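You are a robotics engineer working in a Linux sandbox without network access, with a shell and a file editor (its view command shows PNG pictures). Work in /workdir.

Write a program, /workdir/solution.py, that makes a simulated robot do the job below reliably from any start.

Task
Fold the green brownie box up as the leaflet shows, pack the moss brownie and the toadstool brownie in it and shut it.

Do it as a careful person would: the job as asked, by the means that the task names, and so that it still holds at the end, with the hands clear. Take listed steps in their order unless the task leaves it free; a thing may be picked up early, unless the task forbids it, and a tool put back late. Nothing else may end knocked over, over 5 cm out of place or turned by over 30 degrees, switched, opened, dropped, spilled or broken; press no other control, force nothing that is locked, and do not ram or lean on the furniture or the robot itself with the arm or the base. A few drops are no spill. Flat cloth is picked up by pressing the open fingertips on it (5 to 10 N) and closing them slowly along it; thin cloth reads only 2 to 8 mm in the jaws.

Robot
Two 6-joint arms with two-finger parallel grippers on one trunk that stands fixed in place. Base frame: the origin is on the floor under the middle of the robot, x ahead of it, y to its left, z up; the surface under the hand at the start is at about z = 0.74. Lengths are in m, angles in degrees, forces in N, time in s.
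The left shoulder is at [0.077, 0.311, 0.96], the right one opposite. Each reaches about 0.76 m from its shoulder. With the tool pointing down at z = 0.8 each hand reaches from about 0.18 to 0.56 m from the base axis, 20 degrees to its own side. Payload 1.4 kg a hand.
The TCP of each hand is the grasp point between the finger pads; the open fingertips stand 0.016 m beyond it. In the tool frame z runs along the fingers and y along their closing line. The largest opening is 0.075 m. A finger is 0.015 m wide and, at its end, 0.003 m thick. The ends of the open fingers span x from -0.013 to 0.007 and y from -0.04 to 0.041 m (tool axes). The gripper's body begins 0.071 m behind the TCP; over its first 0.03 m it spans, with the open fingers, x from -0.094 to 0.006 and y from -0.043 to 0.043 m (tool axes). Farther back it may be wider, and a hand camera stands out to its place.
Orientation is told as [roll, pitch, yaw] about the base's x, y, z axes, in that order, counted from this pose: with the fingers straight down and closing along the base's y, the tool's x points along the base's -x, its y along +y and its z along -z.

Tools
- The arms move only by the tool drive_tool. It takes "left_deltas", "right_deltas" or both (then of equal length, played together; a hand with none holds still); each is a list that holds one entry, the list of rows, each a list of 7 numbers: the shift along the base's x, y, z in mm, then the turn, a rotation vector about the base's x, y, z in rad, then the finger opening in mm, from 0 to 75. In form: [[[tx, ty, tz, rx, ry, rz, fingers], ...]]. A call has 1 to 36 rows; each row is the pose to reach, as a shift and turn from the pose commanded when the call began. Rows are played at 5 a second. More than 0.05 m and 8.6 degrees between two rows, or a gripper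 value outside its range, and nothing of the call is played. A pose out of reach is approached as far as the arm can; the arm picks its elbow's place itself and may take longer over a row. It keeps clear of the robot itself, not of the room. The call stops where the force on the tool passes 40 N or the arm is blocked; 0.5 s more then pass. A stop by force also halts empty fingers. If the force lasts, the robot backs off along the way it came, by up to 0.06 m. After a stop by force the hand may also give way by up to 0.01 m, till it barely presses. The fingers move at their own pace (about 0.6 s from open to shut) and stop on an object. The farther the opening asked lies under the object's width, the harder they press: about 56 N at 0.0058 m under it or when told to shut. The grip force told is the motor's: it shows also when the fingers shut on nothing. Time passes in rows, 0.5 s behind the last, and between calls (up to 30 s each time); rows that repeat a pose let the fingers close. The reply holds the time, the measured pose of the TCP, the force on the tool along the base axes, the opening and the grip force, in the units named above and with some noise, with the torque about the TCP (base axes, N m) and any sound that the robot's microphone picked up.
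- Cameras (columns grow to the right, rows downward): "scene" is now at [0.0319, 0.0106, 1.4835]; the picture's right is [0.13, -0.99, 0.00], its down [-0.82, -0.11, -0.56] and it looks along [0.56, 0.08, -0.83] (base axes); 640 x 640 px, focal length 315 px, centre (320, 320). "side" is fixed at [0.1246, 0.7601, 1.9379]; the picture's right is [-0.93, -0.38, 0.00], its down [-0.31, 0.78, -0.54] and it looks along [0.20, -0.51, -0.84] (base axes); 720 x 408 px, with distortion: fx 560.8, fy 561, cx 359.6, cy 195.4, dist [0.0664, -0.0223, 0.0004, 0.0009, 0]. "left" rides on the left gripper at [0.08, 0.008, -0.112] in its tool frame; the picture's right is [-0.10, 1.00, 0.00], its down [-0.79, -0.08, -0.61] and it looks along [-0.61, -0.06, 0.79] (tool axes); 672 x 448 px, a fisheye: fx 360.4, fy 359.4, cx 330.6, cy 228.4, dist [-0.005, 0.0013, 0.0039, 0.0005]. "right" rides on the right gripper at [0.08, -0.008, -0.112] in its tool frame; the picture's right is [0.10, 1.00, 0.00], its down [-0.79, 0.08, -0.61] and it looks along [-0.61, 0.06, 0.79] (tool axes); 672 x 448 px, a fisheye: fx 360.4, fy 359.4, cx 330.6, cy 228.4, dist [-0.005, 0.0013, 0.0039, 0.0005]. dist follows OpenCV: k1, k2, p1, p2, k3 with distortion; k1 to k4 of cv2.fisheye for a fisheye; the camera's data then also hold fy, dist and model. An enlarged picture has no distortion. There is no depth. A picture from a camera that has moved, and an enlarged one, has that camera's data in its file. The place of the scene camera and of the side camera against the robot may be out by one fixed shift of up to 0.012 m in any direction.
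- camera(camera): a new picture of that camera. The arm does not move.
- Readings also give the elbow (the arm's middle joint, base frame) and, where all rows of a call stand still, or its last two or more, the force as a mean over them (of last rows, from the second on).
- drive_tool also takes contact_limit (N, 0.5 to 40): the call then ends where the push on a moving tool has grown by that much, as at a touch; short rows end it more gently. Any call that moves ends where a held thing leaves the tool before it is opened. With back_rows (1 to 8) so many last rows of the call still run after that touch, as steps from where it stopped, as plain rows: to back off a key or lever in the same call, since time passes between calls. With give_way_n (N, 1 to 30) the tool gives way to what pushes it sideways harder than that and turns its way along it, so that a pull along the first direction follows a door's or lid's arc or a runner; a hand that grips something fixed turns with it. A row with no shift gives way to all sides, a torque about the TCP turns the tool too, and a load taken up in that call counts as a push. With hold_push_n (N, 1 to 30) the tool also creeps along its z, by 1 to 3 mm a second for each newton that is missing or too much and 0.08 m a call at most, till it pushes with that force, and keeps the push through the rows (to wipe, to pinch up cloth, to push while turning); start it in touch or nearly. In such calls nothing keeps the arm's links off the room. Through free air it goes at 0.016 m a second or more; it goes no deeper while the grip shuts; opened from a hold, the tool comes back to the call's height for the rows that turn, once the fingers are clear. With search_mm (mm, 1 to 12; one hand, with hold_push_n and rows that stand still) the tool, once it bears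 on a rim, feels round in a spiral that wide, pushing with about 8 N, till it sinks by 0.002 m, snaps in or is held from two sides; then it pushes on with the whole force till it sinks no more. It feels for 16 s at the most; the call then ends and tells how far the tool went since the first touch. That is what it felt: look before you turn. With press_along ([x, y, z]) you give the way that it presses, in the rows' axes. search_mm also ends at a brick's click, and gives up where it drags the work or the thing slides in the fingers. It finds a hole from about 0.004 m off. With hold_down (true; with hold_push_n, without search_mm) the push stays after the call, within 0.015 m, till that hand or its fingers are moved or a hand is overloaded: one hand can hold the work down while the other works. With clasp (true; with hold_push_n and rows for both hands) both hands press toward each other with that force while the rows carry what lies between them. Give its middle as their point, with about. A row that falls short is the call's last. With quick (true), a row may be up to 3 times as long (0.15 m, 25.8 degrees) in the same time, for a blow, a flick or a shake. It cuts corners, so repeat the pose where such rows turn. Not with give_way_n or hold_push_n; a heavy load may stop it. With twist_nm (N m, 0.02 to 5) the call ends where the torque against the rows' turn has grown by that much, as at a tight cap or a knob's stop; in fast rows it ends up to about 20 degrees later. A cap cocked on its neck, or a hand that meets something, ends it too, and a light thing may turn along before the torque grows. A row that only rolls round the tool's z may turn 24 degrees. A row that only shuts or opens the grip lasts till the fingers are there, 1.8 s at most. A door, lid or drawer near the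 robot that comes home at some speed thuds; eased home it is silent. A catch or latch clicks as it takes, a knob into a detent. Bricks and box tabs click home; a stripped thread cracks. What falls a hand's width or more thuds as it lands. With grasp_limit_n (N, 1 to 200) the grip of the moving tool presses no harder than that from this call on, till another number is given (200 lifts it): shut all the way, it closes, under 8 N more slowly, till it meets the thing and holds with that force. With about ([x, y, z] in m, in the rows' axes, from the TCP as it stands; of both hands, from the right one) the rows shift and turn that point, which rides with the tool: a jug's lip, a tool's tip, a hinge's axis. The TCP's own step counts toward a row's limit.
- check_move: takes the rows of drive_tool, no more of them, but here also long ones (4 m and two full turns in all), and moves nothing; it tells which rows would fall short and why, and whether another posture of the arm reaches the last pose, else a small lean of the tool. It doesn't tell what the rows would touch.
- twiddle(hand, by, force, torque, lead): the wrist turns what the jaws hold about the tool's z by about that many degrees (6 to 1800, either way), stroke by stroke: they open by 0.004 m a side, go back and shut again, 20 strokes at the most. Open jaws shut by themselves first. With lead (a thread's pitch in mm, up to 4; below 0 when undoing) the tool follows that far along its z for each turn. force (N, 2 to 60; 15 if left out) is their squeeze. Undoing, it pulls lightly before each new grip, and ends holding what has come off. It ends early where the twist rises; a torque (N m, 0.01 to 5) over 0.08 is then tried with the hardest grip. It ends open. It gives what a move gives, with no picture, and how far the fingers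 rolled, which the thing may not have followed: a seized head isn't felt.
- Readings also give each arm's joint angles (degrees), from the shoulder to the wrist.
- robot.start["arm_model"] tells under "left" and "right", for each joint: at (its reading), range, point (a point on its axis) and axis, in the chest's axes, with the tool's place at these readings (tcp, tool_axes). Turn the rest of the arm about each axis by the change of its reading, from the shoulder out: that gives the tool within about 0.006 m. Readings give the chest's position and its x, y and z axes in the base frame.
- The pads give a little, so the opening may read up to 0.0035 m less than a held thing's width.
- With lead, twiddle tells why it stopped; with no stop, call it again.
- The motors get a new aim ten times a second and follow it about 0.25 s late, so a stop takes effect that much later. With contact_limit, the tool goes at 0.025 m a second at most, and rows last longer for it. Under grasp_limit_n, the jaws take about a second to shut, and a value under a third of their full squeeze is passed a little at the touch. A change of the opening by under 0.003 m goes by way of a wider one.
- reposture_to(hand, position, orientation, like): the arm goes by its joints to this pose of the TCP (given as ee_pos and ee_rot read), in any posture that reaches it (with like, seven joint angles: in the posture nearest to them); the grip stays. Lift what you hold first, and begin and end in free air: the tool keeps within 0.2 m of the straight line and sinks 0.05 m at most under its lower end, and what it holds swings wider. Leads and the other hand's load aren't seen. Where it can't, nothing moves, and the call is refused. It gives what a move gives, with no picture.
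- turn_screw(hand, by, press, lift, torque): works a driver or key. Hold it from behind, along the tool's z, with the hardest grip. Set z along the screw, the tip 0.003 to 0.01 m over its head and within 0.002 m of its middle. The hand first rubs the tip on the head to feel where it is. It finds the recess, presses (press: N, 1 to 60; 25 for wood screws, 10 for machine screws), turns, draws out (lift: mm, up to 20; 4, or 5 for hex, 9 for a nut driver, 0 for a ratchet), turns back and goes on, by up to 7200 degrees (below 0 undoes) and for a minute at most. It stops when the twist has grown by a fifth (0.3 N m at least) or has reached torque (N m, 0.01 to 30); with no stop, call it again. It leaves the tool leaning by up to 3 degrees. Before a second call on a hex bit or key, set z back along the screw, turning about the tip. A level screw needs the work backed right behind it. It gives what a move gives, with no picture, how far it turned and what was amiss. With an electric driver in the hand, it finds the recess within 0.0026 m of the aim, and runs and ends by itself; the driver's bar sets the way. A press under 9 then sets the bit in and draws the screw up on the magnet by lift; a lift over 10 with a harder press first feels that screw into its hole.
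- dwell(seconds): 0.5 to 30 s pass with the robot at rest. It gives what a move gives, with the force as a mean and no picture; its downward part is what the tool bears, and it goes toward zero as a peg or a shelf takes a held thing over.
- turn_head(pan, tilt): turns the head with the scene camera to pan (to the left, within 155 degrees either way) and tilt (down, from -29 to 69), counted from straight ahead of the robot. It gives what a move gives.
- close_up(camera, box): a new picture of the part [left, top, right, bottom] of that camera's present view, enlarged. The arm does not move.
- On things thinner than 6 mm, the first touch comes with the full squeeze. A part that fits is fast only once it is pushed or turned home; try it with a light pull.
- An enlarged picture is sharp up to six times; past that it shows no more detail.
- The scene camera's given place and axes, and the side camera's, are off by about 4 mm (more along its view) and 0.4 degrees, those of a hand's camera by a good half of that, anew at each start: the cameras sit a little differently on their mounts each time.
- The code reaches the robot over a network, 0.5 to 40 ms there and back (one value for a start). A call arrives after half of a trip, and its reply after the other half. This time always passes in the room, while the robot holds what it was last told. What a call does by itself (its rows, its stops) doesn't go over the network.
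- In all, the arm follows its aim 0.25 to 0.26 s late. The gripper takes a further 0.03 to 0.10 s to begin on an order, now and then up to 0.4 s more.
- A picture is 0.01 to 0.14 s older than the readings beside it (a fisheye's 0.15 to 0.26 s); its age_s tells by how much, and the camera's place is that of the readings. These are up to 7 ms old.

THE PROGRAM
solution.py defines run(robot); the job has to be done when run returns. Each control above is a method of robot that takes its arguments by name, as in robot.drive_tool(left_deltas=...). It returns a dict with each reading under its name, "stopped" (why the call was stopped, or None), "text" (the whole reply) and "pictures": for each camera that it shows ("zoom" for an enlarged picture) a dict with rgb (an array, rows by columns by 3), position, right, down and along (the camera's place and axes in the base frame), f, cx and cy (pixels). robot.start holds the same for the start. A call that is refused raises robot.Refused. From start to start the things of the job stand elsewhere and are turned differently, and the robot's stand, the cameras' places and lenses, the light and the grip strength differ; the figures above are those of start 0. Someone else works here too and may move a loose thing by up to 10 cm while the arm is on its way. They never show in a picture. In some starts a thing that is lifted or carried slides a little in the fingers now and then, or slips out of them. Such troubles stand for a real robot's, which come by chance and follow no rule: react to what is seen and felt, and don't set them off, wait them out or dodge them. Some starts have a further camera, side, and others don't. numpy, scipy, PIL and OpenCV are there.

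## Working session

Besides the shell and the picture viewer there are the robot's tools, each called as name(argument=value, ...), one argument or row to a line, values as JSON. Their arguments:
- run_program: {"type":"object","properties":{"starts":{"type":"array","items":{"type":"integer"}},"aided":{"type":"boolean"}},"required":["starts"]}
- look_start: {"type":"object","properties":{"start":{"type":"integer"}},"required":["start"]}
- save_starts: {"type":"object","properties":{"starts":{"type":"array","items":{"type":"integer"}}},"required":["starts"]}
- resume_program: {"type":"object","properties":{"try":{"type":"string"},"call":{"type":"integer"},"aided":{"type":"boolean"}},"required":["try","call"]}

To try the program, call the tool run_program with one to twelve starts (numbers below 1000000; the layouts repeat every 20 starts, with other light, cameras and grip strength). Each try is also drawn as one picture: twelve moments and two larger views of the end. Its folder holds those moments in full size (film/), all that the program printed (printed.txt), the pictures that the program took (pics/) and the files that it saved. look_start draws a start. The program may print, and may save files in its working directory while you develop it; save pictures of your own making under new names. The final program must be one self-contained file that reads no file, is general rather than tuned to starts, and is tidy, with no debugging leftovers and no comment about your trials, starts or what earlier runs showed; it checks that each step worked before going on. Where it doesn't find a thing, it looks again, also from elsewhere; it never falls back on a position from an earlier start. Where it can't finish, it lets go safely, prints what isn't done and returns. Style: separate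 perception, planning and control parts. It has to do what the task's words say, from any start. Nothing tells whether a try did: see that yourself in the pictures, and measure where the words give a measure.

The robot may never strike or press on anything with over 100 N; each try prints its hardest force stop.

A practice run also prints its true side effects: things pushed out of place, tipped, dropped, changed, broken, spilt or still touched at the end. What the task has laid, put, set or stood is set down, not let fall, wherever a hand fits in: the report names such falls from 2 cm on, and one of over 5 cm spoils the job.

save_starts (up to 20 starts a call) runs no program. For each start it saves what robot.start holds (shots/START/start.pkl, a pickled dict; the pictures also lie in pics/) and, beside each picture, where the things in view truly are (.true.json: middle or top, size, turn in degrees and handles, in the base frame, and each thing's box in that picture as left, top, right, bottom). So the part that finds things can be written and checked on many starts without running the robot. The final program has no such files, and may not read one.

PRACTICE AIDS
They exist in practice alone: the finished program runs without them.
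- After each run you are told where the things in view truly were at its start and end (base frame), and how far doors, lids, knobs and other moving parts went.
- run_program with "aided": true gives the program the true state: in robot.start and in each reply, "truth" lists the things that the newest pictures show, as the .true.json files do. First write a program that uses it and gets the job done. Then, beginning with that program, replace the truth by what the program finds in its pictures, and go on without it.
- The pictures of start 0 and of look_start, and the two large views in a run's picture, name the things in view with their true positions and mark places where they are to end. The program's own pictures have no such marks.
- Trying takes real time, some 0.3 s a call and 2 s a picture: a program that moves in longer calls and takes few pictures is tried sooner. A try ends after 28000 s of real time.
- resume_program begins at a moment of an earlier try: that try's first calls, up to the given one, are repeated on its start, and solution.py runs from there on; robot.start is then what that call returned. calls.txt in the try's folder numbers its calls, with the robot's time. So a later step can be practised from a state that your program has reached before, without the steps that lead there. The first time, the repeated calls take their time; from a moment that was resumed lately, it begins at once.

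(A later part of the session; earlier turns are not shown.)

```bash
cd /workdir; cat dev/src/a_geometry.py dev/src/b_perception.py
```

```text
"""Folds the green brownie box, packs the two brownies in it and shuts it.

Lengths are in millimetres and angles in degrees; a pose is a 4 x 4 matrix in the robot's base frame. The card's own
frame lies under the middle of its base, with y toward the front wall and x toward the side that is far from the robot.
The parts: geometry, the models of arm and card, perception, planning, control, and the job itself.
"""
import copy
import re
from collections import Counter
from contextlib import suppress
from functools import partial

import cv2
import numpy as np
from scipy.ndimage import gaussian_filter1d
from scipy.spatial import ConvexHull
from scipy.spatial.transform import Rotation


class Stumble(Exception):
    """A move or a step didn't come out as it should."""


# ====================================================== geometry ======================================================

X, Y, Z = np.eye(3)


def turn(axis, degrees):
    x, y, z = np.asarray(axis, float) / np.linalg.norm(axis)
    K = np.array([[0, -z, y], [z, 0, -x], [-y, x, 0]])
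    return np.eye(3) + np.sin(np.radians(degrees)) * K + (1 - np.cos(np.radians(degrees))) * K @ K


def rotvec(R):
    return Rotation.from_matrix(R).as_rotvec()


def unit(degrees):
    return np.array([np.cos(np.radians(degrees)), np.sin(np.radians(degrees))])


def pose(R=np.eye(3), p=(0, 0, 0)):
    T = np.eye(4)
    T[:3, :3], T[:3, 3] = R, p
    return T


def shift(x, y, z):
    return pose(p=(x, y, z))


def twist(change, point=np.zeros(3)):
    """A shift (the first three numbers) and a turn about the point (the last three)."""
    R = Rotation.from_rotvec(change[3:], degrees=True).as_matrix()
    return pose(R, change[:3] + point - R @ point)


def about(point, axis, degrees):
    R = turn(axis, degrees)
    return pose(R, np.asarray(point, float) - R @ np.asarray(point, float))


def inv(T):
    return pose(T[:3, :3].T, -T[:3, :3].T @ T[:3, 3])


def apply(T, points):
    return np.asarray(points, float) @ T[:3, :3].T + T[:3, 3]


def blend(A, B, s):
    w = rotvec(B[:3, :3] @ A[:3, :3].T)
    return pose(Rotation.from_rotvec(w * s).as_matrix() @ A[:3, :3], A[:3, 3] + (B[:3, 3] - A[:3, 3]) * s)


def apart(A, B):
    return np.linalg.norm(A[:3, 3] - B[:3, 3]), np.degrees(np.linalg.norm(rotvec(B[:3, :3] @ A[:3, :3].T)))


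def bearing(vector):
    return np.degrees(np.arctan2(vector[1], vector[0]))


def block(xs, ys, zs):
    return np.array([(x, y, z) for x in xs for y in ys for z in zs], float)


def rod(a, b, radius):
    a, b = np.asarray(a, float), np.asarray(b, float)
    ring = radius * unit(np.arange(0, 360, 45)).T @ np.linalg.svd((b - a)[None])[2][1:]
    return np.vstack([a + (b - a) * s + ring for s in np.linspace(0, 1, 4)])


# ================================================== model of the arms =================================================

HANDS = ("left", "right")
OTHER = {"left": "right", "right": "left"}
TOOL_DOWN = np.diag([-1.0, 1.0, -1.0])
TIP = np.array([0.0, 0.0, 16.0])
SHOULDER = {"left": np.array([60.0, 300.0, 960.0]), "right": np.array([60.0, -300.0, 960.0])}
UPPER_ARM, FOREARM, FOREARM_BEND, WRIST_LINK = 264.0, 252.2, np.arctan2(60, 245), 74.0
WRIST_IN_TOOL = np.array([-44.0, 0.0, -166.3])
FINGER = [(16, -6, 3), (-6, -24, 8), (-28, -50, 14), (-55, -94, 20), (-71, -94, 20)]  # z, back edge's x, thickness
FINGER_END = np.array([(-20.6, 0.2, -4), (-2.9, 0.2, 16), (5, 1.2, 16), (5, 3.3, 16), (5.8, 6.4, -4)])  # its outline
PLATFORM_EDGE, PLATFORM_LEVELS = 168.0, (800.0, 893.0)  # the slab that the arms stand on


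def inverse_kinematics(hand, T):
    across, along = T[:3, 0], T[:3, 2]
    wrist = apply(T, WRIST_IN_TOOL) - SHOULDER[hand]
    yaw = np.arctan2(wrist[1], wrist[0])
    out, side = np.array([np.cos(yaw), np.sin(yaw), 0]), np.array([-np.sin(yaw), np.cos(yaw), 0])
    pitch = np.arctan2(-along @ out, -along[2])
    r, z = wrist @ out - 20 + WRIST_LINK * np.sin(pitch), wrist[2] + WRIST_LINK * np.cos(pitch)
    span = np.hypot(r, z)
    cosine = (UPPER_ARM ** 2 + span ** 2 - FOREARM ** 2) / (2 * UPPER_ARM * span)
    lift = np.arctan2(r, z) - np.arccos(np.clip(cosine, -1, 1))
    fore = np.arctan2(UPPER_ARM * np.cos(lift) - z, r - UPPER_ARM * np.sin(lift)) + FOREARM_BEND
    rest = np.sin(pitch) * Z - np.cos(pitch) * out
    roll = np.arctan2(np.cross(rest, across) @ -along, rest @ across)
    return np.degrees([yaw, lift, fore - lift + np.pi / 2, pitch - fore + np.pi / 2,
                       np.arcsin(np.clip(along @ side, -1, 1)), roll])


def arm_chain(hand, q):
    """The TCP's pose, a point on each joint's axis, and these axes."""
    yaw, lift, elbow, bend = np.radians(q[:4])
    out, side = np.array([np.cos(yaw), np.sin(yaw), 0]), np.array([-np.sin(yaw), np.cos(yaw), 0])
    fore = lift + elbow - np.pi / 2
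    pitch = fore + bend - np.pi / 2
    S = SHOULDER[hand] + 20 * out
    E = S + UPPER_ARM * (np.sin(lift) * out + np.cos(lift) * Z)
    J = E + FOREARM * (np.cos(fore - FOREARM_BEND) * out - np.sin(fore - FOREARM_BEND) * Z)
    link, normal = -np.sin(pitch) * out - np.cos(pitch) * Z, np.cos(pitch) * out - np.sin(pitch) * Z
    W = J + WRIST_LINK * link
    along = turn(normal, q[4]) @ link
    across = turn(-along, q[5]) @ -normal
    R = np.column_stack([across, np.cross(along, across), along])
    return (pose(R, W - R @ WRIST_IN_TOOL), np.array([SHOULDER[hand], S, E, J, W, W]),
            np.array([Z, side, side, side, normal, -along]))


def tool_pose(hand, q):
    return arm_chain(hand, q)[0]


def joint_margin(hand, T):
    """Degrees that the joints have to spare at this pose; below zero where it is out of reach."""
    q = inverse_kinematics(hand, T)
    return min(q[1] + 88, 118 - q[1], q[2] - 34, 175 - q[2], 88 - abs(q[3]), 88 - abs(q[4]), 118 - abs(q[5]))


def joint_torques(hand, q, force, point):
    _, pivots, axes = arm_chain(hand, q)
    return np.cross(axes, point - pivots) @ force / 1000


def leaned_within_reach(hand, T):
    """T, leaned about the fingertips as far as the wrist and the elbow need."""
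    for _ in range(30):
        q = inverse_kinematics(hand, T)
        if q[3] < 83 and q[2] > 38:
            break
        T = about(apply(T, TIP), [*unit(q[0] - 90), 0], 2) @ T
    return T


def arm_solids(hand, T, gap):
    """Convex pieces of an arm whose TCP is at T; the nine of the fingers and the gripper's body come first."""
    pieces = [np.vstack([block((6, back), (s * gap / 2, s * (gap / 2 + thick)), (z,))
                         for z, back, thick in FINGER[k:k + 2]]) for k in range(4) for s in (1, -1)]
    pieces += [block((-94, -44, 6), (-48, 0, 48), (-101, -71)), rod((-44, 0, -101), (-44, 0, -200), 38),
               block((-14, 112), (-22, 22), (-140, -105))]
    joints = arm_chain(hand, inverse_kinematics(hand, T))[1]
    return [apply(T, piece) for piece in pieces] + [rod(joints[k], joints[k + 1], 45) for k in (1, 2, 3)]


# ============================================ model of the card and brownies ==========================================

TABLE, CARD, BOARD = 740.0, 3.0, 8.0
BROWNIE = np.array([50.0, 85.0, 20.0])
HALF, WALL = 71.5, 63.2


def mirrored(half):
    return half + [(-x, y) for x, y in reversed(half)]


def cut_pattern():
    """Panel name -> (parent, direction from its crease outward, the crease's offset, outline), lying flat."""
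    front, back = (0, 1), (0, -1)
    panels = {"base": (None, None, None, mirrored([(HALF, -HALF), (HALF, HALF)])),
              "front wall": ("base", front, HALF, mirrored([(73, HALF), (73, 134.7)])),
              "wall top": ("front wall", front, 134.7, mirrored([(69, 134.7), (69, 141.3)])),
              "inner wall": ("wall top", front, 141.3,
                             mirrored([(69, 141.3), (66, 202), (56, 202), (54, 205), (24, 205), (22, 202)])),
              "back wall": ("base", back, HALF, mirrored([(HALF, -134.7), (HALF, -HALF)])),
              "lid": ("back wall", back, 134.7, mirrored([(67.5, -266.5), (67.5, -134.7)])),
              "flap": ("lid", back, 266.5, mirrored([(50, -320), (62, -266.5)]))}
    side = [(HALF, -68.3), (134.6, -68.3), (134.6, 68.3), (HALF, 68.3)]
    ear = [(74.5, 68.3), (132.5, 68.3), (132.5, 108), (122.5, 128), (74.5, 128)]
    wing = [(67, -259), (121.5, -237.5), (121.5, -200.5), (110, -178), (100, -162), (88.5, -150), (77.5, -142.5),
            (67, -140)]
    for name, s in (("near", -1), ("far", 1)):
        panels[name + " side"] = ("base", (s, 0), HALF, [(s * x, y) for x, y in side][::s])
        panels[name + " wing"] = ("lid", (s, 0), 67.0, [(s * x, y) for x, y in wing][::s])
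        for end, t in (("front", 1), ("back", -1)):
            panels[f"{name} {end} ear"] = (name + " side", (0, t), 68.3, [(s * x, t * y) for x, y in ear][::s * t])
    return panels


PANELS = cut_pattern()
CREASES = list(PANELS)[1:]


def ears_of(side):
    return [name for name in CREASES if PANELS[name][0] == side]


def panel_poses(base, angles):
    """Where each panel's flat pattern has got to; a crease's angle is 0 when flat and 90 when folded up."""
    poses = {"base": base}
    for name in CREASES:
        parent, (x, y), offset, _ = PANELS[name]
        poses[name] = poses[parent] @ about((x * offset, y * offset, CARD / 2), (y, -x, 0), angles.get(name, 0.0))
    return poses


def panel_outlines(base, angles):
    return [apply(T, np.insert(PANELS[name][3], 2, CARD, axis=1)) for name, T in panel_poses(base, angles).items()]


def on_table(x, y, yaw):
    return pose(turn(Z, yaw), (x, y, TABLE))


def flattened(T):
    return on_table(T[0, 3], T[1, 3], bearing(T[:3, 0]))


def lasting_fold(bend):
    """The angle that a crease springs back to after it was held for a while at this bend."""
    return 0.65 * max(0.0, bend - 12.3)


def in_tray(base, T):
    return np.abs(apply(inv(base), T[:3, 3])[:2]).max() < HALF


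# ===================================================== perception =====================================================

def sample(image, pixels):
    grid = np.float32(np.clip(pixels, -9, 9999)).reshape(len(pixels), -1, 2)
    return cv2.remap(image, grid, None, cv2.INTER_LINEAR).reshape(pixels.shape[:-1] + image.shape[2:])


class View:
    """A picture with its camera's model, its hues, and the part of it that the robot doesn't hide."""

    def __init__(self, camera, picture, tools, gaps, tint=None):
        self.camera, self.picture, self.tool = camera, picture, tools.get(camera)
        self.frame = pose(np.column_stack([picture[k] for k in ("right", "down", "along")]),
                          1000 * np.asarray(picture["position"]))
        rgb = cv2.GaussianBlur(picture["rgb"].astype(np.float32), (0, 0), 0.8) + 3
        hues = np.log(rgb[..., 1:2] / rgb[..., ::2])  # green over red, green over blue
        self.tint = self._tint(hues) if tint is None else tint
        self.hues = hues - self.tint
        self.green = np.clip(self.hues[..., 0] / 0.2, 0, 1)
        self.clear = np.zeros(self.green.shape, np.uint8)
        self.clear[3:-3, 3:-3] = 1
        self.rays = self._rays()
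        for hand in HANDS:
            solids = arm_solids(hand, tools[hand], gaps[hand])
            self._hide(*((solids[:9], 3) if hand == camera else (solids, 12)))
        self._hide_platform()

    def pixels(self, points):
        """Where points given in the camera's frame show."""
        p, depth = self.picture, points[..., 2:]
        if p.get("model") == "fisheye":
            radius = np.linalg.norm(points[..., :2], axis=-1, keepdims=True) + 1e-9
            angle = np.arctan2(radius, depth)
            depth = radius / (angle * np.polyval([*p["dist"][::-1], 1], np.minimum(angle, 1.4) ** 2))
        return points[..., :2] / np.maximum(depth, 1e-3) * [p["f"], p.get("fy", p["f"])] + [p["cx"], p["cy"]]

    def _rays(self):
        p = self.picture
        across = np.float32((np.dstack(np.indices(self.clear.shape)[::-1]) - [p["cx"], p["cy"]]) / p["f"])
        angle = np.linalg.norm(across, axis=2) * (p.get("model") == "fisheye") + 1e-6
        return np.dstack([across, angle / np.tan(angle)])

    def _tint(self, hues):
        """The colour cast, read off the robot's own grey parts."""
        across = np.linspace(-1, 1, 25)
        if self.tool is None:
            points = block(100 + 35 * across, 150 * across, PLATFORM_LEVELS[1:])
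        else:
            points = apply(self.tool, block(-15 + 15 * across, 35 * across, (-71,)))
        return np.median(sample(hues, self.pixels(apply(inv(self.frame), points))), axis=0)

    def _hide(self, solids, margin):
        for solid in solids:
            points = apply(inv(self.frame), solid)
            points = points[points[:, 2] > 15]
            if len(points) > 2:
                grown = self.pixels(points[:, None] + margin * block((-1, 1), (-1, 1), (0,))).reshape(-1, 2)
                cv2.fillConvexPoly(self.clear, cv2.convexHull(np.int32(np.clip(grown, -5000, 5000))), 0)

    def _hide_platform(self):
        rays, eye = self.rays @ self.frame[:3, :3].T, self.frame[:3, 3]
        for z in PLATFORM_LEVELS:
            distance = (z - eye[2]) / (rays[..., 2] + 1e-9)
            self.clear[(distance > 0) & (eye[0] + distance * rays[..., 0] < PLATFORM_EDGE + 10)] = 0


def best_match(view, frame, likeness, centre, reach, step, shapes):
    """Slides shapes over a level plane, by up to `reach` from the centre, to where the picture is most like them.

    frame is the camera's pose, likeness runs from 0 to 1 over the picture, and shapes maps a yaw to polygons round
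    the origin. Gives the share of the best shape that is borne out, and its pose."""
    size = int(max(np.abs(p).max() for polygons in shapes.values() for p in polygons) / step) + 6
    offsets = step * np.arange(-int(reach / step) - size, int(reach / step) + size + 1)
    grid = centre + np.dstack([*np.meshgrid(offsets, offsets), np.zeros((len(offsets),) * 2)])
    evidence = sample(np.float32((2 * likeness - 1) * view.clear), view.pixels(apply(inv(frame), grid)))
    best = (-np.inf, None)
    for yaw, polygons in shapes.items():
        fine = np.zeros((8 * size + 4,) * 2, np.uint8)
        for polygon in polygons:
            cv2.fillPoly(fine, [np.int32(64 * (polygon / step + size) + 24)], 1, shift=4)
        inside, grown = (cv2.resize(np.float32(m), None, fx=0.25, fy=0.25, interpolation=cv2.INTER_AREA)
                         for m in (fine, cv2.distanceTransform(1 - fine, cv2.DIST_L2, 5) < 14))
        scores = cv2.matchTemplate(evidence, 2 * inside - grown, cv2.TM_CCORR) / grown.sum()
        _, score, _, (column, row) = cv2.minMaxLoc(scores)
        if score > best[0]:
            best = (score, pose(turn(Z, yaw), grid[row + size, column + size]))
    return best


def match_card(view, frame, base, angles, reach, yaws):
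    """Searches the table round the base's pose for the card's silhouette."""
    eye, shapes = frame[:3, 3], {}
    for yaw in bearing(base[:3, 0]) + np.asarray(yaws):
        shapes[yaw] = [(eye + (p - eye) * (eye[2] - TABLE) / (eye[2] - p[:, 2:]))[:, :2] - base[:2, 3]
< truncated lines 345-454 >
...es)
        if len(panel) < 10:
            self.found, self.score = np.zeros(0, bool), -np.inf
            return
        J = np.zeros((len(panel), len(self.x)))
        for k, nudge in enumerate(0.01 * np.eye(len(self.x))):
            change = (self.place(self.x + nudge) @ np.linalg.inv(frames))[panel]
            moved = (change[:, :3, :3] @ points[..., None])[..., 0] + change[:, :3, 3]
            J[:, k] = ((self.view.pixels(moved) - pixels) * normals).sum(1) / 0.01
        reach = int(min(110, 12 + 2.5 * scatter * np.percentile(np.linalg.norm(J, axis=1), 90)))
        offsets = np.arange(-reach, reach + 1) - self.INSET
        slope = sample(self.slope, pixels[:, None] + offsets[:, None] * normals[:, None])
        drop = np.maximum(0, -(slope * normals[:, None]).sum(2))
        drop *= (drop / (np.linalg.norm(slope, axis=2) + 1e-6)) ** 6
        steps = np.random.default_rng(0).normal(size=(tries, len(self.x)))
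        steps *= scatter * np.sqrt(np.linspace(0, 1.5, tries))[:, None]
        rows = np.arange(len(J))
        for width in widths:
            mass = gaussian_filter1d(drop, width, mode="constant") * width * np.sqrt(2 * np.pi)
            pull = width ** 2 * np.gradient(np.log(mass + 1e-4), axis=1)
            for _ in range(5):
                moved = steps @ J.T
                index = np.clip(np.rint(moved), -reach, reach).astype(int)
                support = np.minimum(mass[rows, index + reach], 1) * (np.abs(moved) < reach)
                weights = support / (support + self.CLUTTER) / (self.SHARE * width ** 2)
                normal = (J.T * weights[:, None]) @ J + np.eye(len(self.x))
                target = (weights * (index + pull[rows, index + reach])) @ J - self.x
                steps = np.linalg.solve(normal, target[..., None])[..., 0]
        scores = np.log((support + self.CLUTTER) / (3 * self.CLUTTER)).sum(1) / self.SHARE
        scores -= ((self.x + steps) ** 2).sum(1) / 2
        best = scores.argmax()
        self.x, self.covariance = self.x + steps[best], np.linalg.inv(normal[best])
        self.found, self.score = support[best] > 0.3, scores[best]

    def _clashes(self):
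        """At how many points of a coarse grid the picture and the fitted card differ in being green."""
        grid = (slice(None, None, len(self.view.clear) // 50),) * 2
        clear = self.view.clear[grid] > 0
        return np.abs(self.view.green[grid][clear] - cast(self.place(self.x), self.view.rays[grid][clear])[1]).sum()

    def convincing(self):
        return self.found.sum() >= 25 and self.found.mean() > 0.55 and self.score > 0

    def contrary(self):
        return len(self.found) >= 80 and self.found.mean() < 0.42


class Belief:
    """The card's place and crease angles and the errors of the arms and cameras, in one Kalman filter."""
    PARTS = {"left": np.arange(12), "right": np.arange(12, 24), "scene": np.arange(24, 30), "slack": np.arange(30, 36),
             "card": np.arange(36, 42), "creases": np.arange(42, 42 + len(CREASES))}
    ARM = [0.8, 1.2, 1.5, 2.2, 1.5, 2.2, 1.8, 1.8, 3.2, 0.25, 0.25, 0.25]  # six joints, then the camera's mount
    DRIFT = np.array([0.05, 0.07, 0.12, 0.12, 0.06, 0.06])          # of the joints' errors, from picture to picture
    SLACK = np.array([0.6, 0.6, 0.6, 0.15, 0.15, 0.15])             # what else moves a camera in a single picture

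    def __init__(self):
        spreads = [*self.ARM, *self.ARM, 7, 7, 8, 0.4, 0.4, 0.4, *np.zeros(12), *np.full(len(CREASES), 0.3)]
        self.x, self.P, self.base = np.zeros(len(spreads)), np.diag(np.square(spreads)), None

    @property
    def angles(self):
        return dict(zip(CREASES, self.x[self.PARTS["creases"]]))

    def joint_errors(self, hand):
        return self.x[self.PARTS[hand][:6]]

    def put(self, base, slide, swing, lean=0.3):
        """The card is now at this pose, give or take so many millimetres, degrees of yaw and degrees of tilt."""
        self.base = base
        self._reset(self.PARTS["card"], 0, [slide, slide, 1.3 * lean, lean, lean, swing])

    def stir(self, slide, swing, lean=0.3):
        """The card lies on the table and may have slid."""
        self.base, card = flattened(self.base), self.PARTS["card"]
        self._reset(card[2:5], 0, [1.3 * lean, lean, lean])
        self.P[card, card] += np.square([slide, slide, 0, 0, 0, swing])

    def expect(self, angles, spread):
        self._reset(self.PARTS["creases"][[CREASES.index(name) for name in angles]], list(angles.values()), spread)

    def loosen(self, names, spread):
        index = self.PARTS["creases"][[CREASES.index(name) for name in names]]
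        self.P[index, index] += spread ** 2

    def rivals(self, guesses):
        """A copy of this belief, and one more for each guess at the crease angles that differs from it."""
        twins = [copy.deepcopy(self)]
        for guess in guesses:
            if all(any(abs(angle - twin.angles[name]) > 14 for name, angle in guess.items()) for twin in twins):
                twins.append(copy.deepcopy(self))
                twins[-1].expect(guess, 9)
        return twins

    def adopt(self, rival):
        self.x, self.P, self.base = rival.x, rival.P, rival.base

    def _reset(self, index, mean, spread):
        self.P[index, :] = self.P[:, index] = 0
        self.P[index, index], self.x[index] = np.square(spread), mean

    def camera(self, view, x=None):
        """Where the view's camera truly is."""
        x = self.x if x is None else x
        errors, slack = x[self.PARTS[view.camera]], x[self.PARTS["slack"]]
        if view.tool is None:
            return twist(errors + slack * [1, 1, 1, 0, 0, 0], view.frame[:3, 3]) @ view.frame
        tool = tool_pose(view.camera, inverse_kinematics(view.camera, view.tool) + errors[:6])
        return twist(slack, tool[:3, 3]) @ tool @ inv(view.tool) @ view.frame @ twist(errors[6:])

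    def sight_fingertips(self, view, gap):
        """Learns how a hand's camera sits on its mount from where the open fingertips show; tells if they did."""
        def shown(errors):
            camera = inv(view.tool) @ view.frame @ twist(errors)
            return view.pixels(apply(inv(camera), [corners[2] for corners in fingers])).ravel()

        fingers = [(FINGER_END + gap / 2 * Y) * [1, way, 1] for way in (-1, 1)]
        offsets, scores = zip(*(match_fingertip(view, corners, way) for corners, way in zip(fingers, (-1, 1))))
        if min(scores) < 0.6 or abs(offsets[0][1] - offsets[1][1]) > 5:
            return False
        mount, H = self.PARTS[view.camera][6:], np.zeros((4, len(self.x)))
        H[:, mount] = np.transpose([shown(0.01 * e) - shown(0 * e) for e in np.eye(6)]) / 0.01
        gain = self.P @ H.T @ np.linalg.inv(H @ self.P @ H.T + 0.6 ** 2 * np.eye(4))
        self._correct(gain @ (np.ravel(offsets) - H @ self.x), gain @ H @ self.P)
        return True

    def _correct(self, change, certainty):
        self.x += change
        self.P -= certainty
        if self.base is not None:
            self.base = self.base @ twist(self.x[self.PARTS["card"]])
        self.x[self.PARTS["card"]] = self.x[self.PARTS["slack"]] = 0

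    def absorb(self, view, loaded):
        """Learns from a picture if the card can be fitted to it; gives the fit."""
        card, creases = self.PARTS["card"], self.PARTS["creases"]
        self._reset(self.PARTS["slack"], 0, self.SLACK * (4 if loaded else 1))
        if view.tool is not None:
            joints = self.PARTS[view.camera][:6]
            self.P[joints, joints] += self.DRIFT ** 2

        def seen(x):
            return inv(self.camera(view, x)) @ self.base @ twist(x[card])

        def place(u):
            change = L @ u
            angles = dict(zip(CREASES, self.x[creases] + change[6:]))
            return np.array(list(panel_poses(expected @ twist(change[:6]), angles).values()))

        expected, A = seen(self.x), np.zeros((6 + len(creases), len(self.x)))
        A[6:, creases] = np.eye(len(creases))
        for k in (*self.PARTS[view.camera], *self.PARTS["slack"], *card):
            D = inv(expected) @ seen(self.x + 0.01 * np.eye(len(self.x))[k])
            A[:6, k] = np.r_[D[:3, 3], np.degrees(rotvec(D[:3, :3]))] / 0.01
        L = np.linalg.cholesky(A @ self.P @ A.T + 1e-4 * np.eye(len(A)))
        scatter = np.random.default_rng(1).normal(size=(2, len(A)))
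        fit = max((CardFit(view, place, jump) for jump in (np.zeros(len(A)), *scatter, *-scatter)),
                  key=lambda candidate: (candidate.convincing(), candidate.merit))
        if fit.convincing():
            gain = np.linalg.solve(L, A @ self.P).T
            self._correct(gain @ fit.x, gain @ (np.eye(len(A)) - fit.covariance) @ gain.T)
        return fit


class Eyes:
    """Takes pictures and keeps the belief up to date with them."""
    HEAD = dict(pan=-3, tilt=62)
    TABLE_MIDDLE = on_table(430, -50, 0)

    def __init__(self, arms, belief):
        self.arms, self.belief, self.overview = arms, belief, None
        self.sighted = set()  # hands whose cameras have seen their own fingertips
        self.doubts = []      # the angles that creases would have if the step in hand had gone wrong

    def _view(self, camera, picture, tint=None):
        return View(camera, picture, {h: self.arms.read(h) for h in HANDS}, {h: self.arms.gap(h) for h in HANDS}, tint)

    def view(self, camera):
        view = self._view(camera, self.arms.call("camera", camera=camera)["pictures"][camera])
        if camera in set(HANDS) - self.sighted and self.arms.gap(camera) > 70:
            if self.belief.sight_fingertips(view, self.arms.gap(camera)):
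                self.sighted.add(camera)
        return view

    def face(self, pan=0):
        """Turns the head, so far from its usual place, and takes the whole scene."""
        self.arms.call("turn_head", pan=self.HEAD["pan"] + pan, tilt=self.HEAD["tilt"])
        self.arms.wait(0.5)
        self.overview = self.view("scene")
        return self.overview

    def close_up(self, points, margin=22):
        pixels = self.overview.pixels(apply(inv(self.overview.frame), points))
        size = np.array(self.overview.green.shape[::-1])
        half = min(max(60, np.ptp(pixels, axis=0).max() / 2 + margin), size.min() / 2)
        middle = np.clip((pixels.min(0) + pixels.max(0)) / 2, half, size - half)
        box = [int(edge) for edge in (*middle - half, *middle + half)]
        reply = self.arms.call("close_up", camera="scene", box=box)
        return self._view("scene", reply["pictures"]["zoom"], self.overview.tint)

    def _card_view(self, camera, belief):
        if camera == "scene":
            return self.close_up(np.vstack(panel_outlines(belief.base, belief.angles)))
        return self.view(camera)

    def _likeliest(self, rivals, views):
        """The rival that explains the views best once it has learned from them, and its fits; the first is favoured."""
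        trials = [(twin, [twin.absorb(view, view.tool is not None and self.arms.loaded(view.camera)) for view in views])
                  for twin in copy.deepcopy(rivals)]
        scores = [sum(fit.merit for fit in fits) for _, fits in trials]
        return trials[np.argmax(np.add(scores, 2 * np.eye(len(scores))[0]))]

    def _settle(self, rivals, views):
        winner, fits = self._likeliest(rivals, views)
        if not any(fit.convincing() for fit in fits) or any(fit.contrary() for fit in fits):
            return False
        self.belief.adopt(winner)
        return True

    def _search(self, rivals, overview, near, reach, swing, views=()):
        shares, yaws = [], range(-swing, swing + 1, 4)
        for rival in rivals:
            share, base = match_card(overview, rival.camera(overview), near, rival.angles, reach, yaws)
            rival.put(base, 10, 4)
            shares.append(share)
        return max(shares) > 0.2 and self._settle(rivals, [self._card_view("scene", rivals[np.argmax(shares)]), *views])

    def look(self, *cameras, guesses=()):
        """Measures the card with these cameras, and searches for it if it isn't where it should be.

        guesses are other angles that its creases may have."""
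        self.arms.wait(0.5)  # a picture is older than the readings beside it
        views = [self._card_view(camera, self.belief) for camera in cameras]
        rivals = self.belief.rivals([*guesses, *self.doubts])
        if self._settle(rivals, views):
            return
        if "scene" not in cameras and self._settle(rivals, [self._card_view("scene", self.belief), *views]):
            return
        level, views = self.belief.base[2, 2] > 0.99, [view for view in views if view.tool is not None]
        if not (level and self._search(rivals, self.view("scene"), self.belief.base, 140, 40, views)):
            raise Stumble("the card doesn't look as it should")

    def find_card(self):
        """Searches the whole table, with the hands out of the way."""
        for pan in (0, -25, 25):
            if self._search(self.belief.rivals(self.doubts), self.face(pan), self.TABLE_MIDDLE, 350, 180):
                return self.face() if pan else None
        raise Stumble("the card isn't to be seen")

    def find_brownie(self, name):
        """Searches the whole table; gives the pose of the middle of the brownie's underside."""
        top = self.TABLE_MIDDLE[:3, 3] + [0, 120, BOARD + BROWNIE[2]]
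        for pan in (0, 30, -25):
            view = self.face(pan)
            share, found = match_brownie(view, self.belief.camera(view), name, top, 400, 4, range(0, 180, 10))
            found = self.measure_brownie(self.close_up(found[None, :3, 3]), name, found) if share > 0.25 else None
            if found is not None:
                break
        if pan:
            self.face()
        if found is None:
            raise Stumble(f"the {name} isn't to be seen")
        return found

    def measure_brownie(self, view, name, near, reach=40):
        """The brownie's pose from a close picture, or None; it lies on the board, in the tray or on the table."""
        frame, yaw = self.belief.camera(view), bearing(near[:3, 0])
        share, found = match_brownie(view, frame, name, [*near[:2, 3], TABLE + BOARD + BROWNIE[2]], reach, 2,
                                     yaw + np.arange(-30, 31, 5))
        around = apply(found, block((-37, 37), range(-30, 31, 5), (-BROWNIE[2],)))
        pixels = view.pixels(apply(inv(frame), around))
        over_red, over_blue = sample(view.hues, pixels)[sample(view.clear, pixels) > 0].T
        if share < 0.3 or not len(over_red):
            return None
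        grey = np.mean((np.abs(over_red) < 0.08) & (np.abs(over_blue) < 0.12))
        ground = TABLE + (CARD if in_tray(self.belief.base, found) else BOARD if grey > 0.3 else 0)
        _, found = match_brownie(view, frame, name, [*found[:2, 3], ground + BROWNIE[2]], 14, 1,
                                 bearing(found[:3, 0]) + np.arange(-4, 4.1))
        return shift(0, 0, -BROWNIE[2]) @ found
```

```bash
cd /workdir; sed -n 96,210p dev/src/b_perception.py
```

```text
        shapes[yaw] = [(eye + (p - eye) * (eye[2] - TABLE) / (eye[2] - p[:, 2:]))[:, :2] - base[:2, 3]
                       for p in panel_outlines(on_table(*base[:2, 3], yaw), angles)]
    likeness = view.green * (view.hues[..., 1] < 0.55)
    return best_match(view, frame, likeness, flattened(base)[:3, 3], reach, 5, shapes)


def match_brownie(view, frame, name, top, reach, step, yaws):
    """Searches round the point `top` for a brownie's icing; the pose's x runs along its short side."""
    over_red, over_blue = np.moveaxis(view.hues, 2, 0)
    if name == "moss brownie":
        likeness = np.clip((over_blue - 0.28) / 0.2, 0, 1) * np.clip(1 - np.abs(over_red - 0.13) / 0.2, 0, 0.5) * 2
    else:
        dots = int(view.picture["f"] * 9 / np.linalg.norm(frame[:3, 3] - top)) | 1
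        likeness = cv2.morphologyEx(np.clip((-over_red - 0.35) / 0.25, 0, 1) * (over_blue < 0.3), cv2.MORPH_CLOSE,
                                    cv2.getStructuringElement(cv2.MORPH_ELLIPSE, (dots, dots)))
    corners = np.array([(-1, -1), (1, -1), (1, 1), (-1, 1)]) * BROWNIE[:2] / 2
    shapes = {yaw: [corners @ turn(Z, yaw)[:2, :2].T] for yaw in yaws}
    return best_match(view, frame, likeness, np.asarray(top, float), reach, step, shapes)


def match_fingertip(view, corners, way):
    """By how many pixels a finger's outline shows off these corners (in the tool's frame), and how clearly."""
    corners = view.pixels(apply(inv(view.frame) @ view.tool, corners))
    pixels = np.vstack([np.linspace(a, b, 9)[1:-1] for a, b in zip(corners, corners[1:])])
    along = np.repeat(np.diff(corners, axis=0), 7, axis=0)
    normals = along[:, ::-1] * [way, -way] / np.linalg.norm(along, axis=1, keepdims=True)
    light = np.sqrt(cv2.GaussianBlur(np.float32(view.picture["rgb"][..., 1]), (0, 0), 1))
    offsets = block(np.arange(-20, 20.1, 0.5), np.arange(-20, 20.1, 0.5), (0,))[:, :2]
    slopes = sample(np.dstack(np.gradient(light)[::-1]), pixels + offsets[:, None])
    scores = np.sqrt(np.maximum(0, (slopes * normals).sum(2))).mean(1)
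    return offsets[scores.argmax()], scores.max()


def card_solids():
    """Per panel its bounding planes and which of them are green rather than a cut rim; points along all edges."""
    planes, green = np.zeros((len(PANELS), 10, 4)), np.ones((len(PANELS), 10), bool)
    planes[..., 3], edges = -1, []
    for k, (name, (_, _, _, outline)) in enumerate(PANELS.items()):
        sides = ConvexHull(outline).equations
        creases = [(*way, offset) for n, (parent, way, offset, _) in PANELS.items() if parent and name in (n, parent)]
        planes[k, :2 + len(sides)] = [(0, 0, 1, -CARD), (0, 0, -1, 0), *np.insert(sides, 2, 0, axis=1)]
        green[k, 2:2 + len(sides)] = [any(np.allclose(side * [s, s, -s], c) for c in creases for s in (1, -1))
                                      for side in sides]
        for a, b in zip(np.array(outline), np.roll(outline, -1, 0)):
            length = np.linalg.norm(b - a)
            count = int(length / 4.5)
            edges += [(k, *(a + (b - a) * (i + 0.5) / count), z, *(b - a) / length, 0)
                      for i in range(count) for z in (0, CARD)]
    edges = np.array(edges)
    return planes, green, edges[:, 0].astype(int), edges[:, 1:4], edges[:, 4:]


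PLANES, GREEN_PLANES, EDGE_PANEL, EDGE_POINTS, EDGE_TANGENTS = card_solids()


def cast(frames, rays):
    """For rays from the origin: how far along each the card is met, and whether it is green there."""
    normals = PLANES[..., :3] @ frames[:, :3, :3].transpose(0, 2, 1)
    heights = PLANES[..., 3] - (normals @ frames[:, :3, 3:])[..., 0]
    rates = np.float32(normals) @ np.float32(rays.T)
    rates[rates == 0] = 1e-9
    crossings = -np.float32(heights)[..., None] / rates
    entries = np.where(rates < 0, crossings, np.float32(-np.inf))
    depth = entries.max(1)
    depth[(depth < 0) | (depth > np.where(rates > 0, crossings, np.float32(np.inf)).min(1))] = np.inf
    panel, ray = depth.argmin(0), np.arange(len(rays))
    depth = depth[panel, ray]
    return depth, GREEN_PLANES[panel, entries[panel, :, ray].argmax(1)] & np.isfinite(depth)


def green_borders(view, frames):
    """Points of the card's edges where the picture should pass from green to something else.

    frames are the panels' poses in the camera's frame. Gives panel numbers, points, pixels and outward normals."""
    R = frames[EDGE_PANEL, :3, :3]
    points = (R @ EDGE_POINTS[..., None])[..., 0] + frames[EDGE_PANEL, :3, 3]
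    tangents = (R @ EDGE_TANGENTS[..., None])[..., 0]
    pixels = view.pixels(points)
    along = view.pixels(points + tangents) - pixels
    stretch, distance = np.linalg.norm(along, axis=1), np.linalg.norm(points, axis=1)
    keep = (points[:, 2] > 10) & (sample(view.clear, pixels) > 0) & (stretch * distance > 0.15 * view.picture["f"])
    panel, points, pixels, distance = EDGE_PANEL[keep], points[keep], pixels[keep], distance[keep]
    aside = np.cross(tangents[keep], points)
    aside *= (1.3 * distance / view.picture["f"] / np.linalg.norm(aside, axis=1))[:, None]
    depth, green = (np.split(a, 3) for a in cast(frames, np.vstack([points, points + aside, points - aside])))
    normals = (along[keep] / stretch[keep, None])[:, ::-1] * [1, -1]
    normals *= np.where((((view.pixels(points + aside) - pixels) * normals).sum(1) > 0) == green[2], 1, -1)[:, None]
    keep = (green[1] != green[2]) & (depth[0] > 1 - 2 / distance)
    return panel[keep], points[keep], pixels[keep], normals[keep]


class CardFit:
    """Fits the card to the green borders of one picture, from a first guess of the unknowns x.

    place(x) gives the panels' poses in the camera's frame; the unknowns are scaled to be standard normal."""
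    SHARE = 6.0     # so many neighbouring edge points count as one measurement
    CLUTTER = 0.15  # strength of a border that is as likely chance as not
    CLASH = 0.35    # score lost for a point inside or outside the card that has the wrong colour
    INSET = 0.7     # pixels by which the border shows inside the card

    def __init__(self, view, place, guess):
        self.view, self.place, self.x = view, place, np.array(guess, float)
        self.slope = np.float32(np.dstack(np.gradient(view.green)[::-1]) * view.clear[..., None])
        self.covariance, self.found, self.score = np.eye(len(guess)), np.zeros(0, bool), -np.inf
        for scatter, tries, widths in ((1.0, 50, (10, 5, 2.5)), (0.35, 20, (5, 2.5, 1.5)), (0, 1, (2.5, 1.5))):
            self._improve(scatter, tries, widths)
        self.merit = (self.score if len(self.found) else 0) - self.CLASH * self._clashes()

    def _improve(self, scatter, tries, widths):
        frames = self.place(self.x)
        panel, points, pixels, normals = green_borders(self.view, frames)
        if len(panel) < 10:
            self.found, self.score = np.zeros(0, bool), -np.inf
            return
        J = np.zeros((len(panel), len(self.x)))
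```

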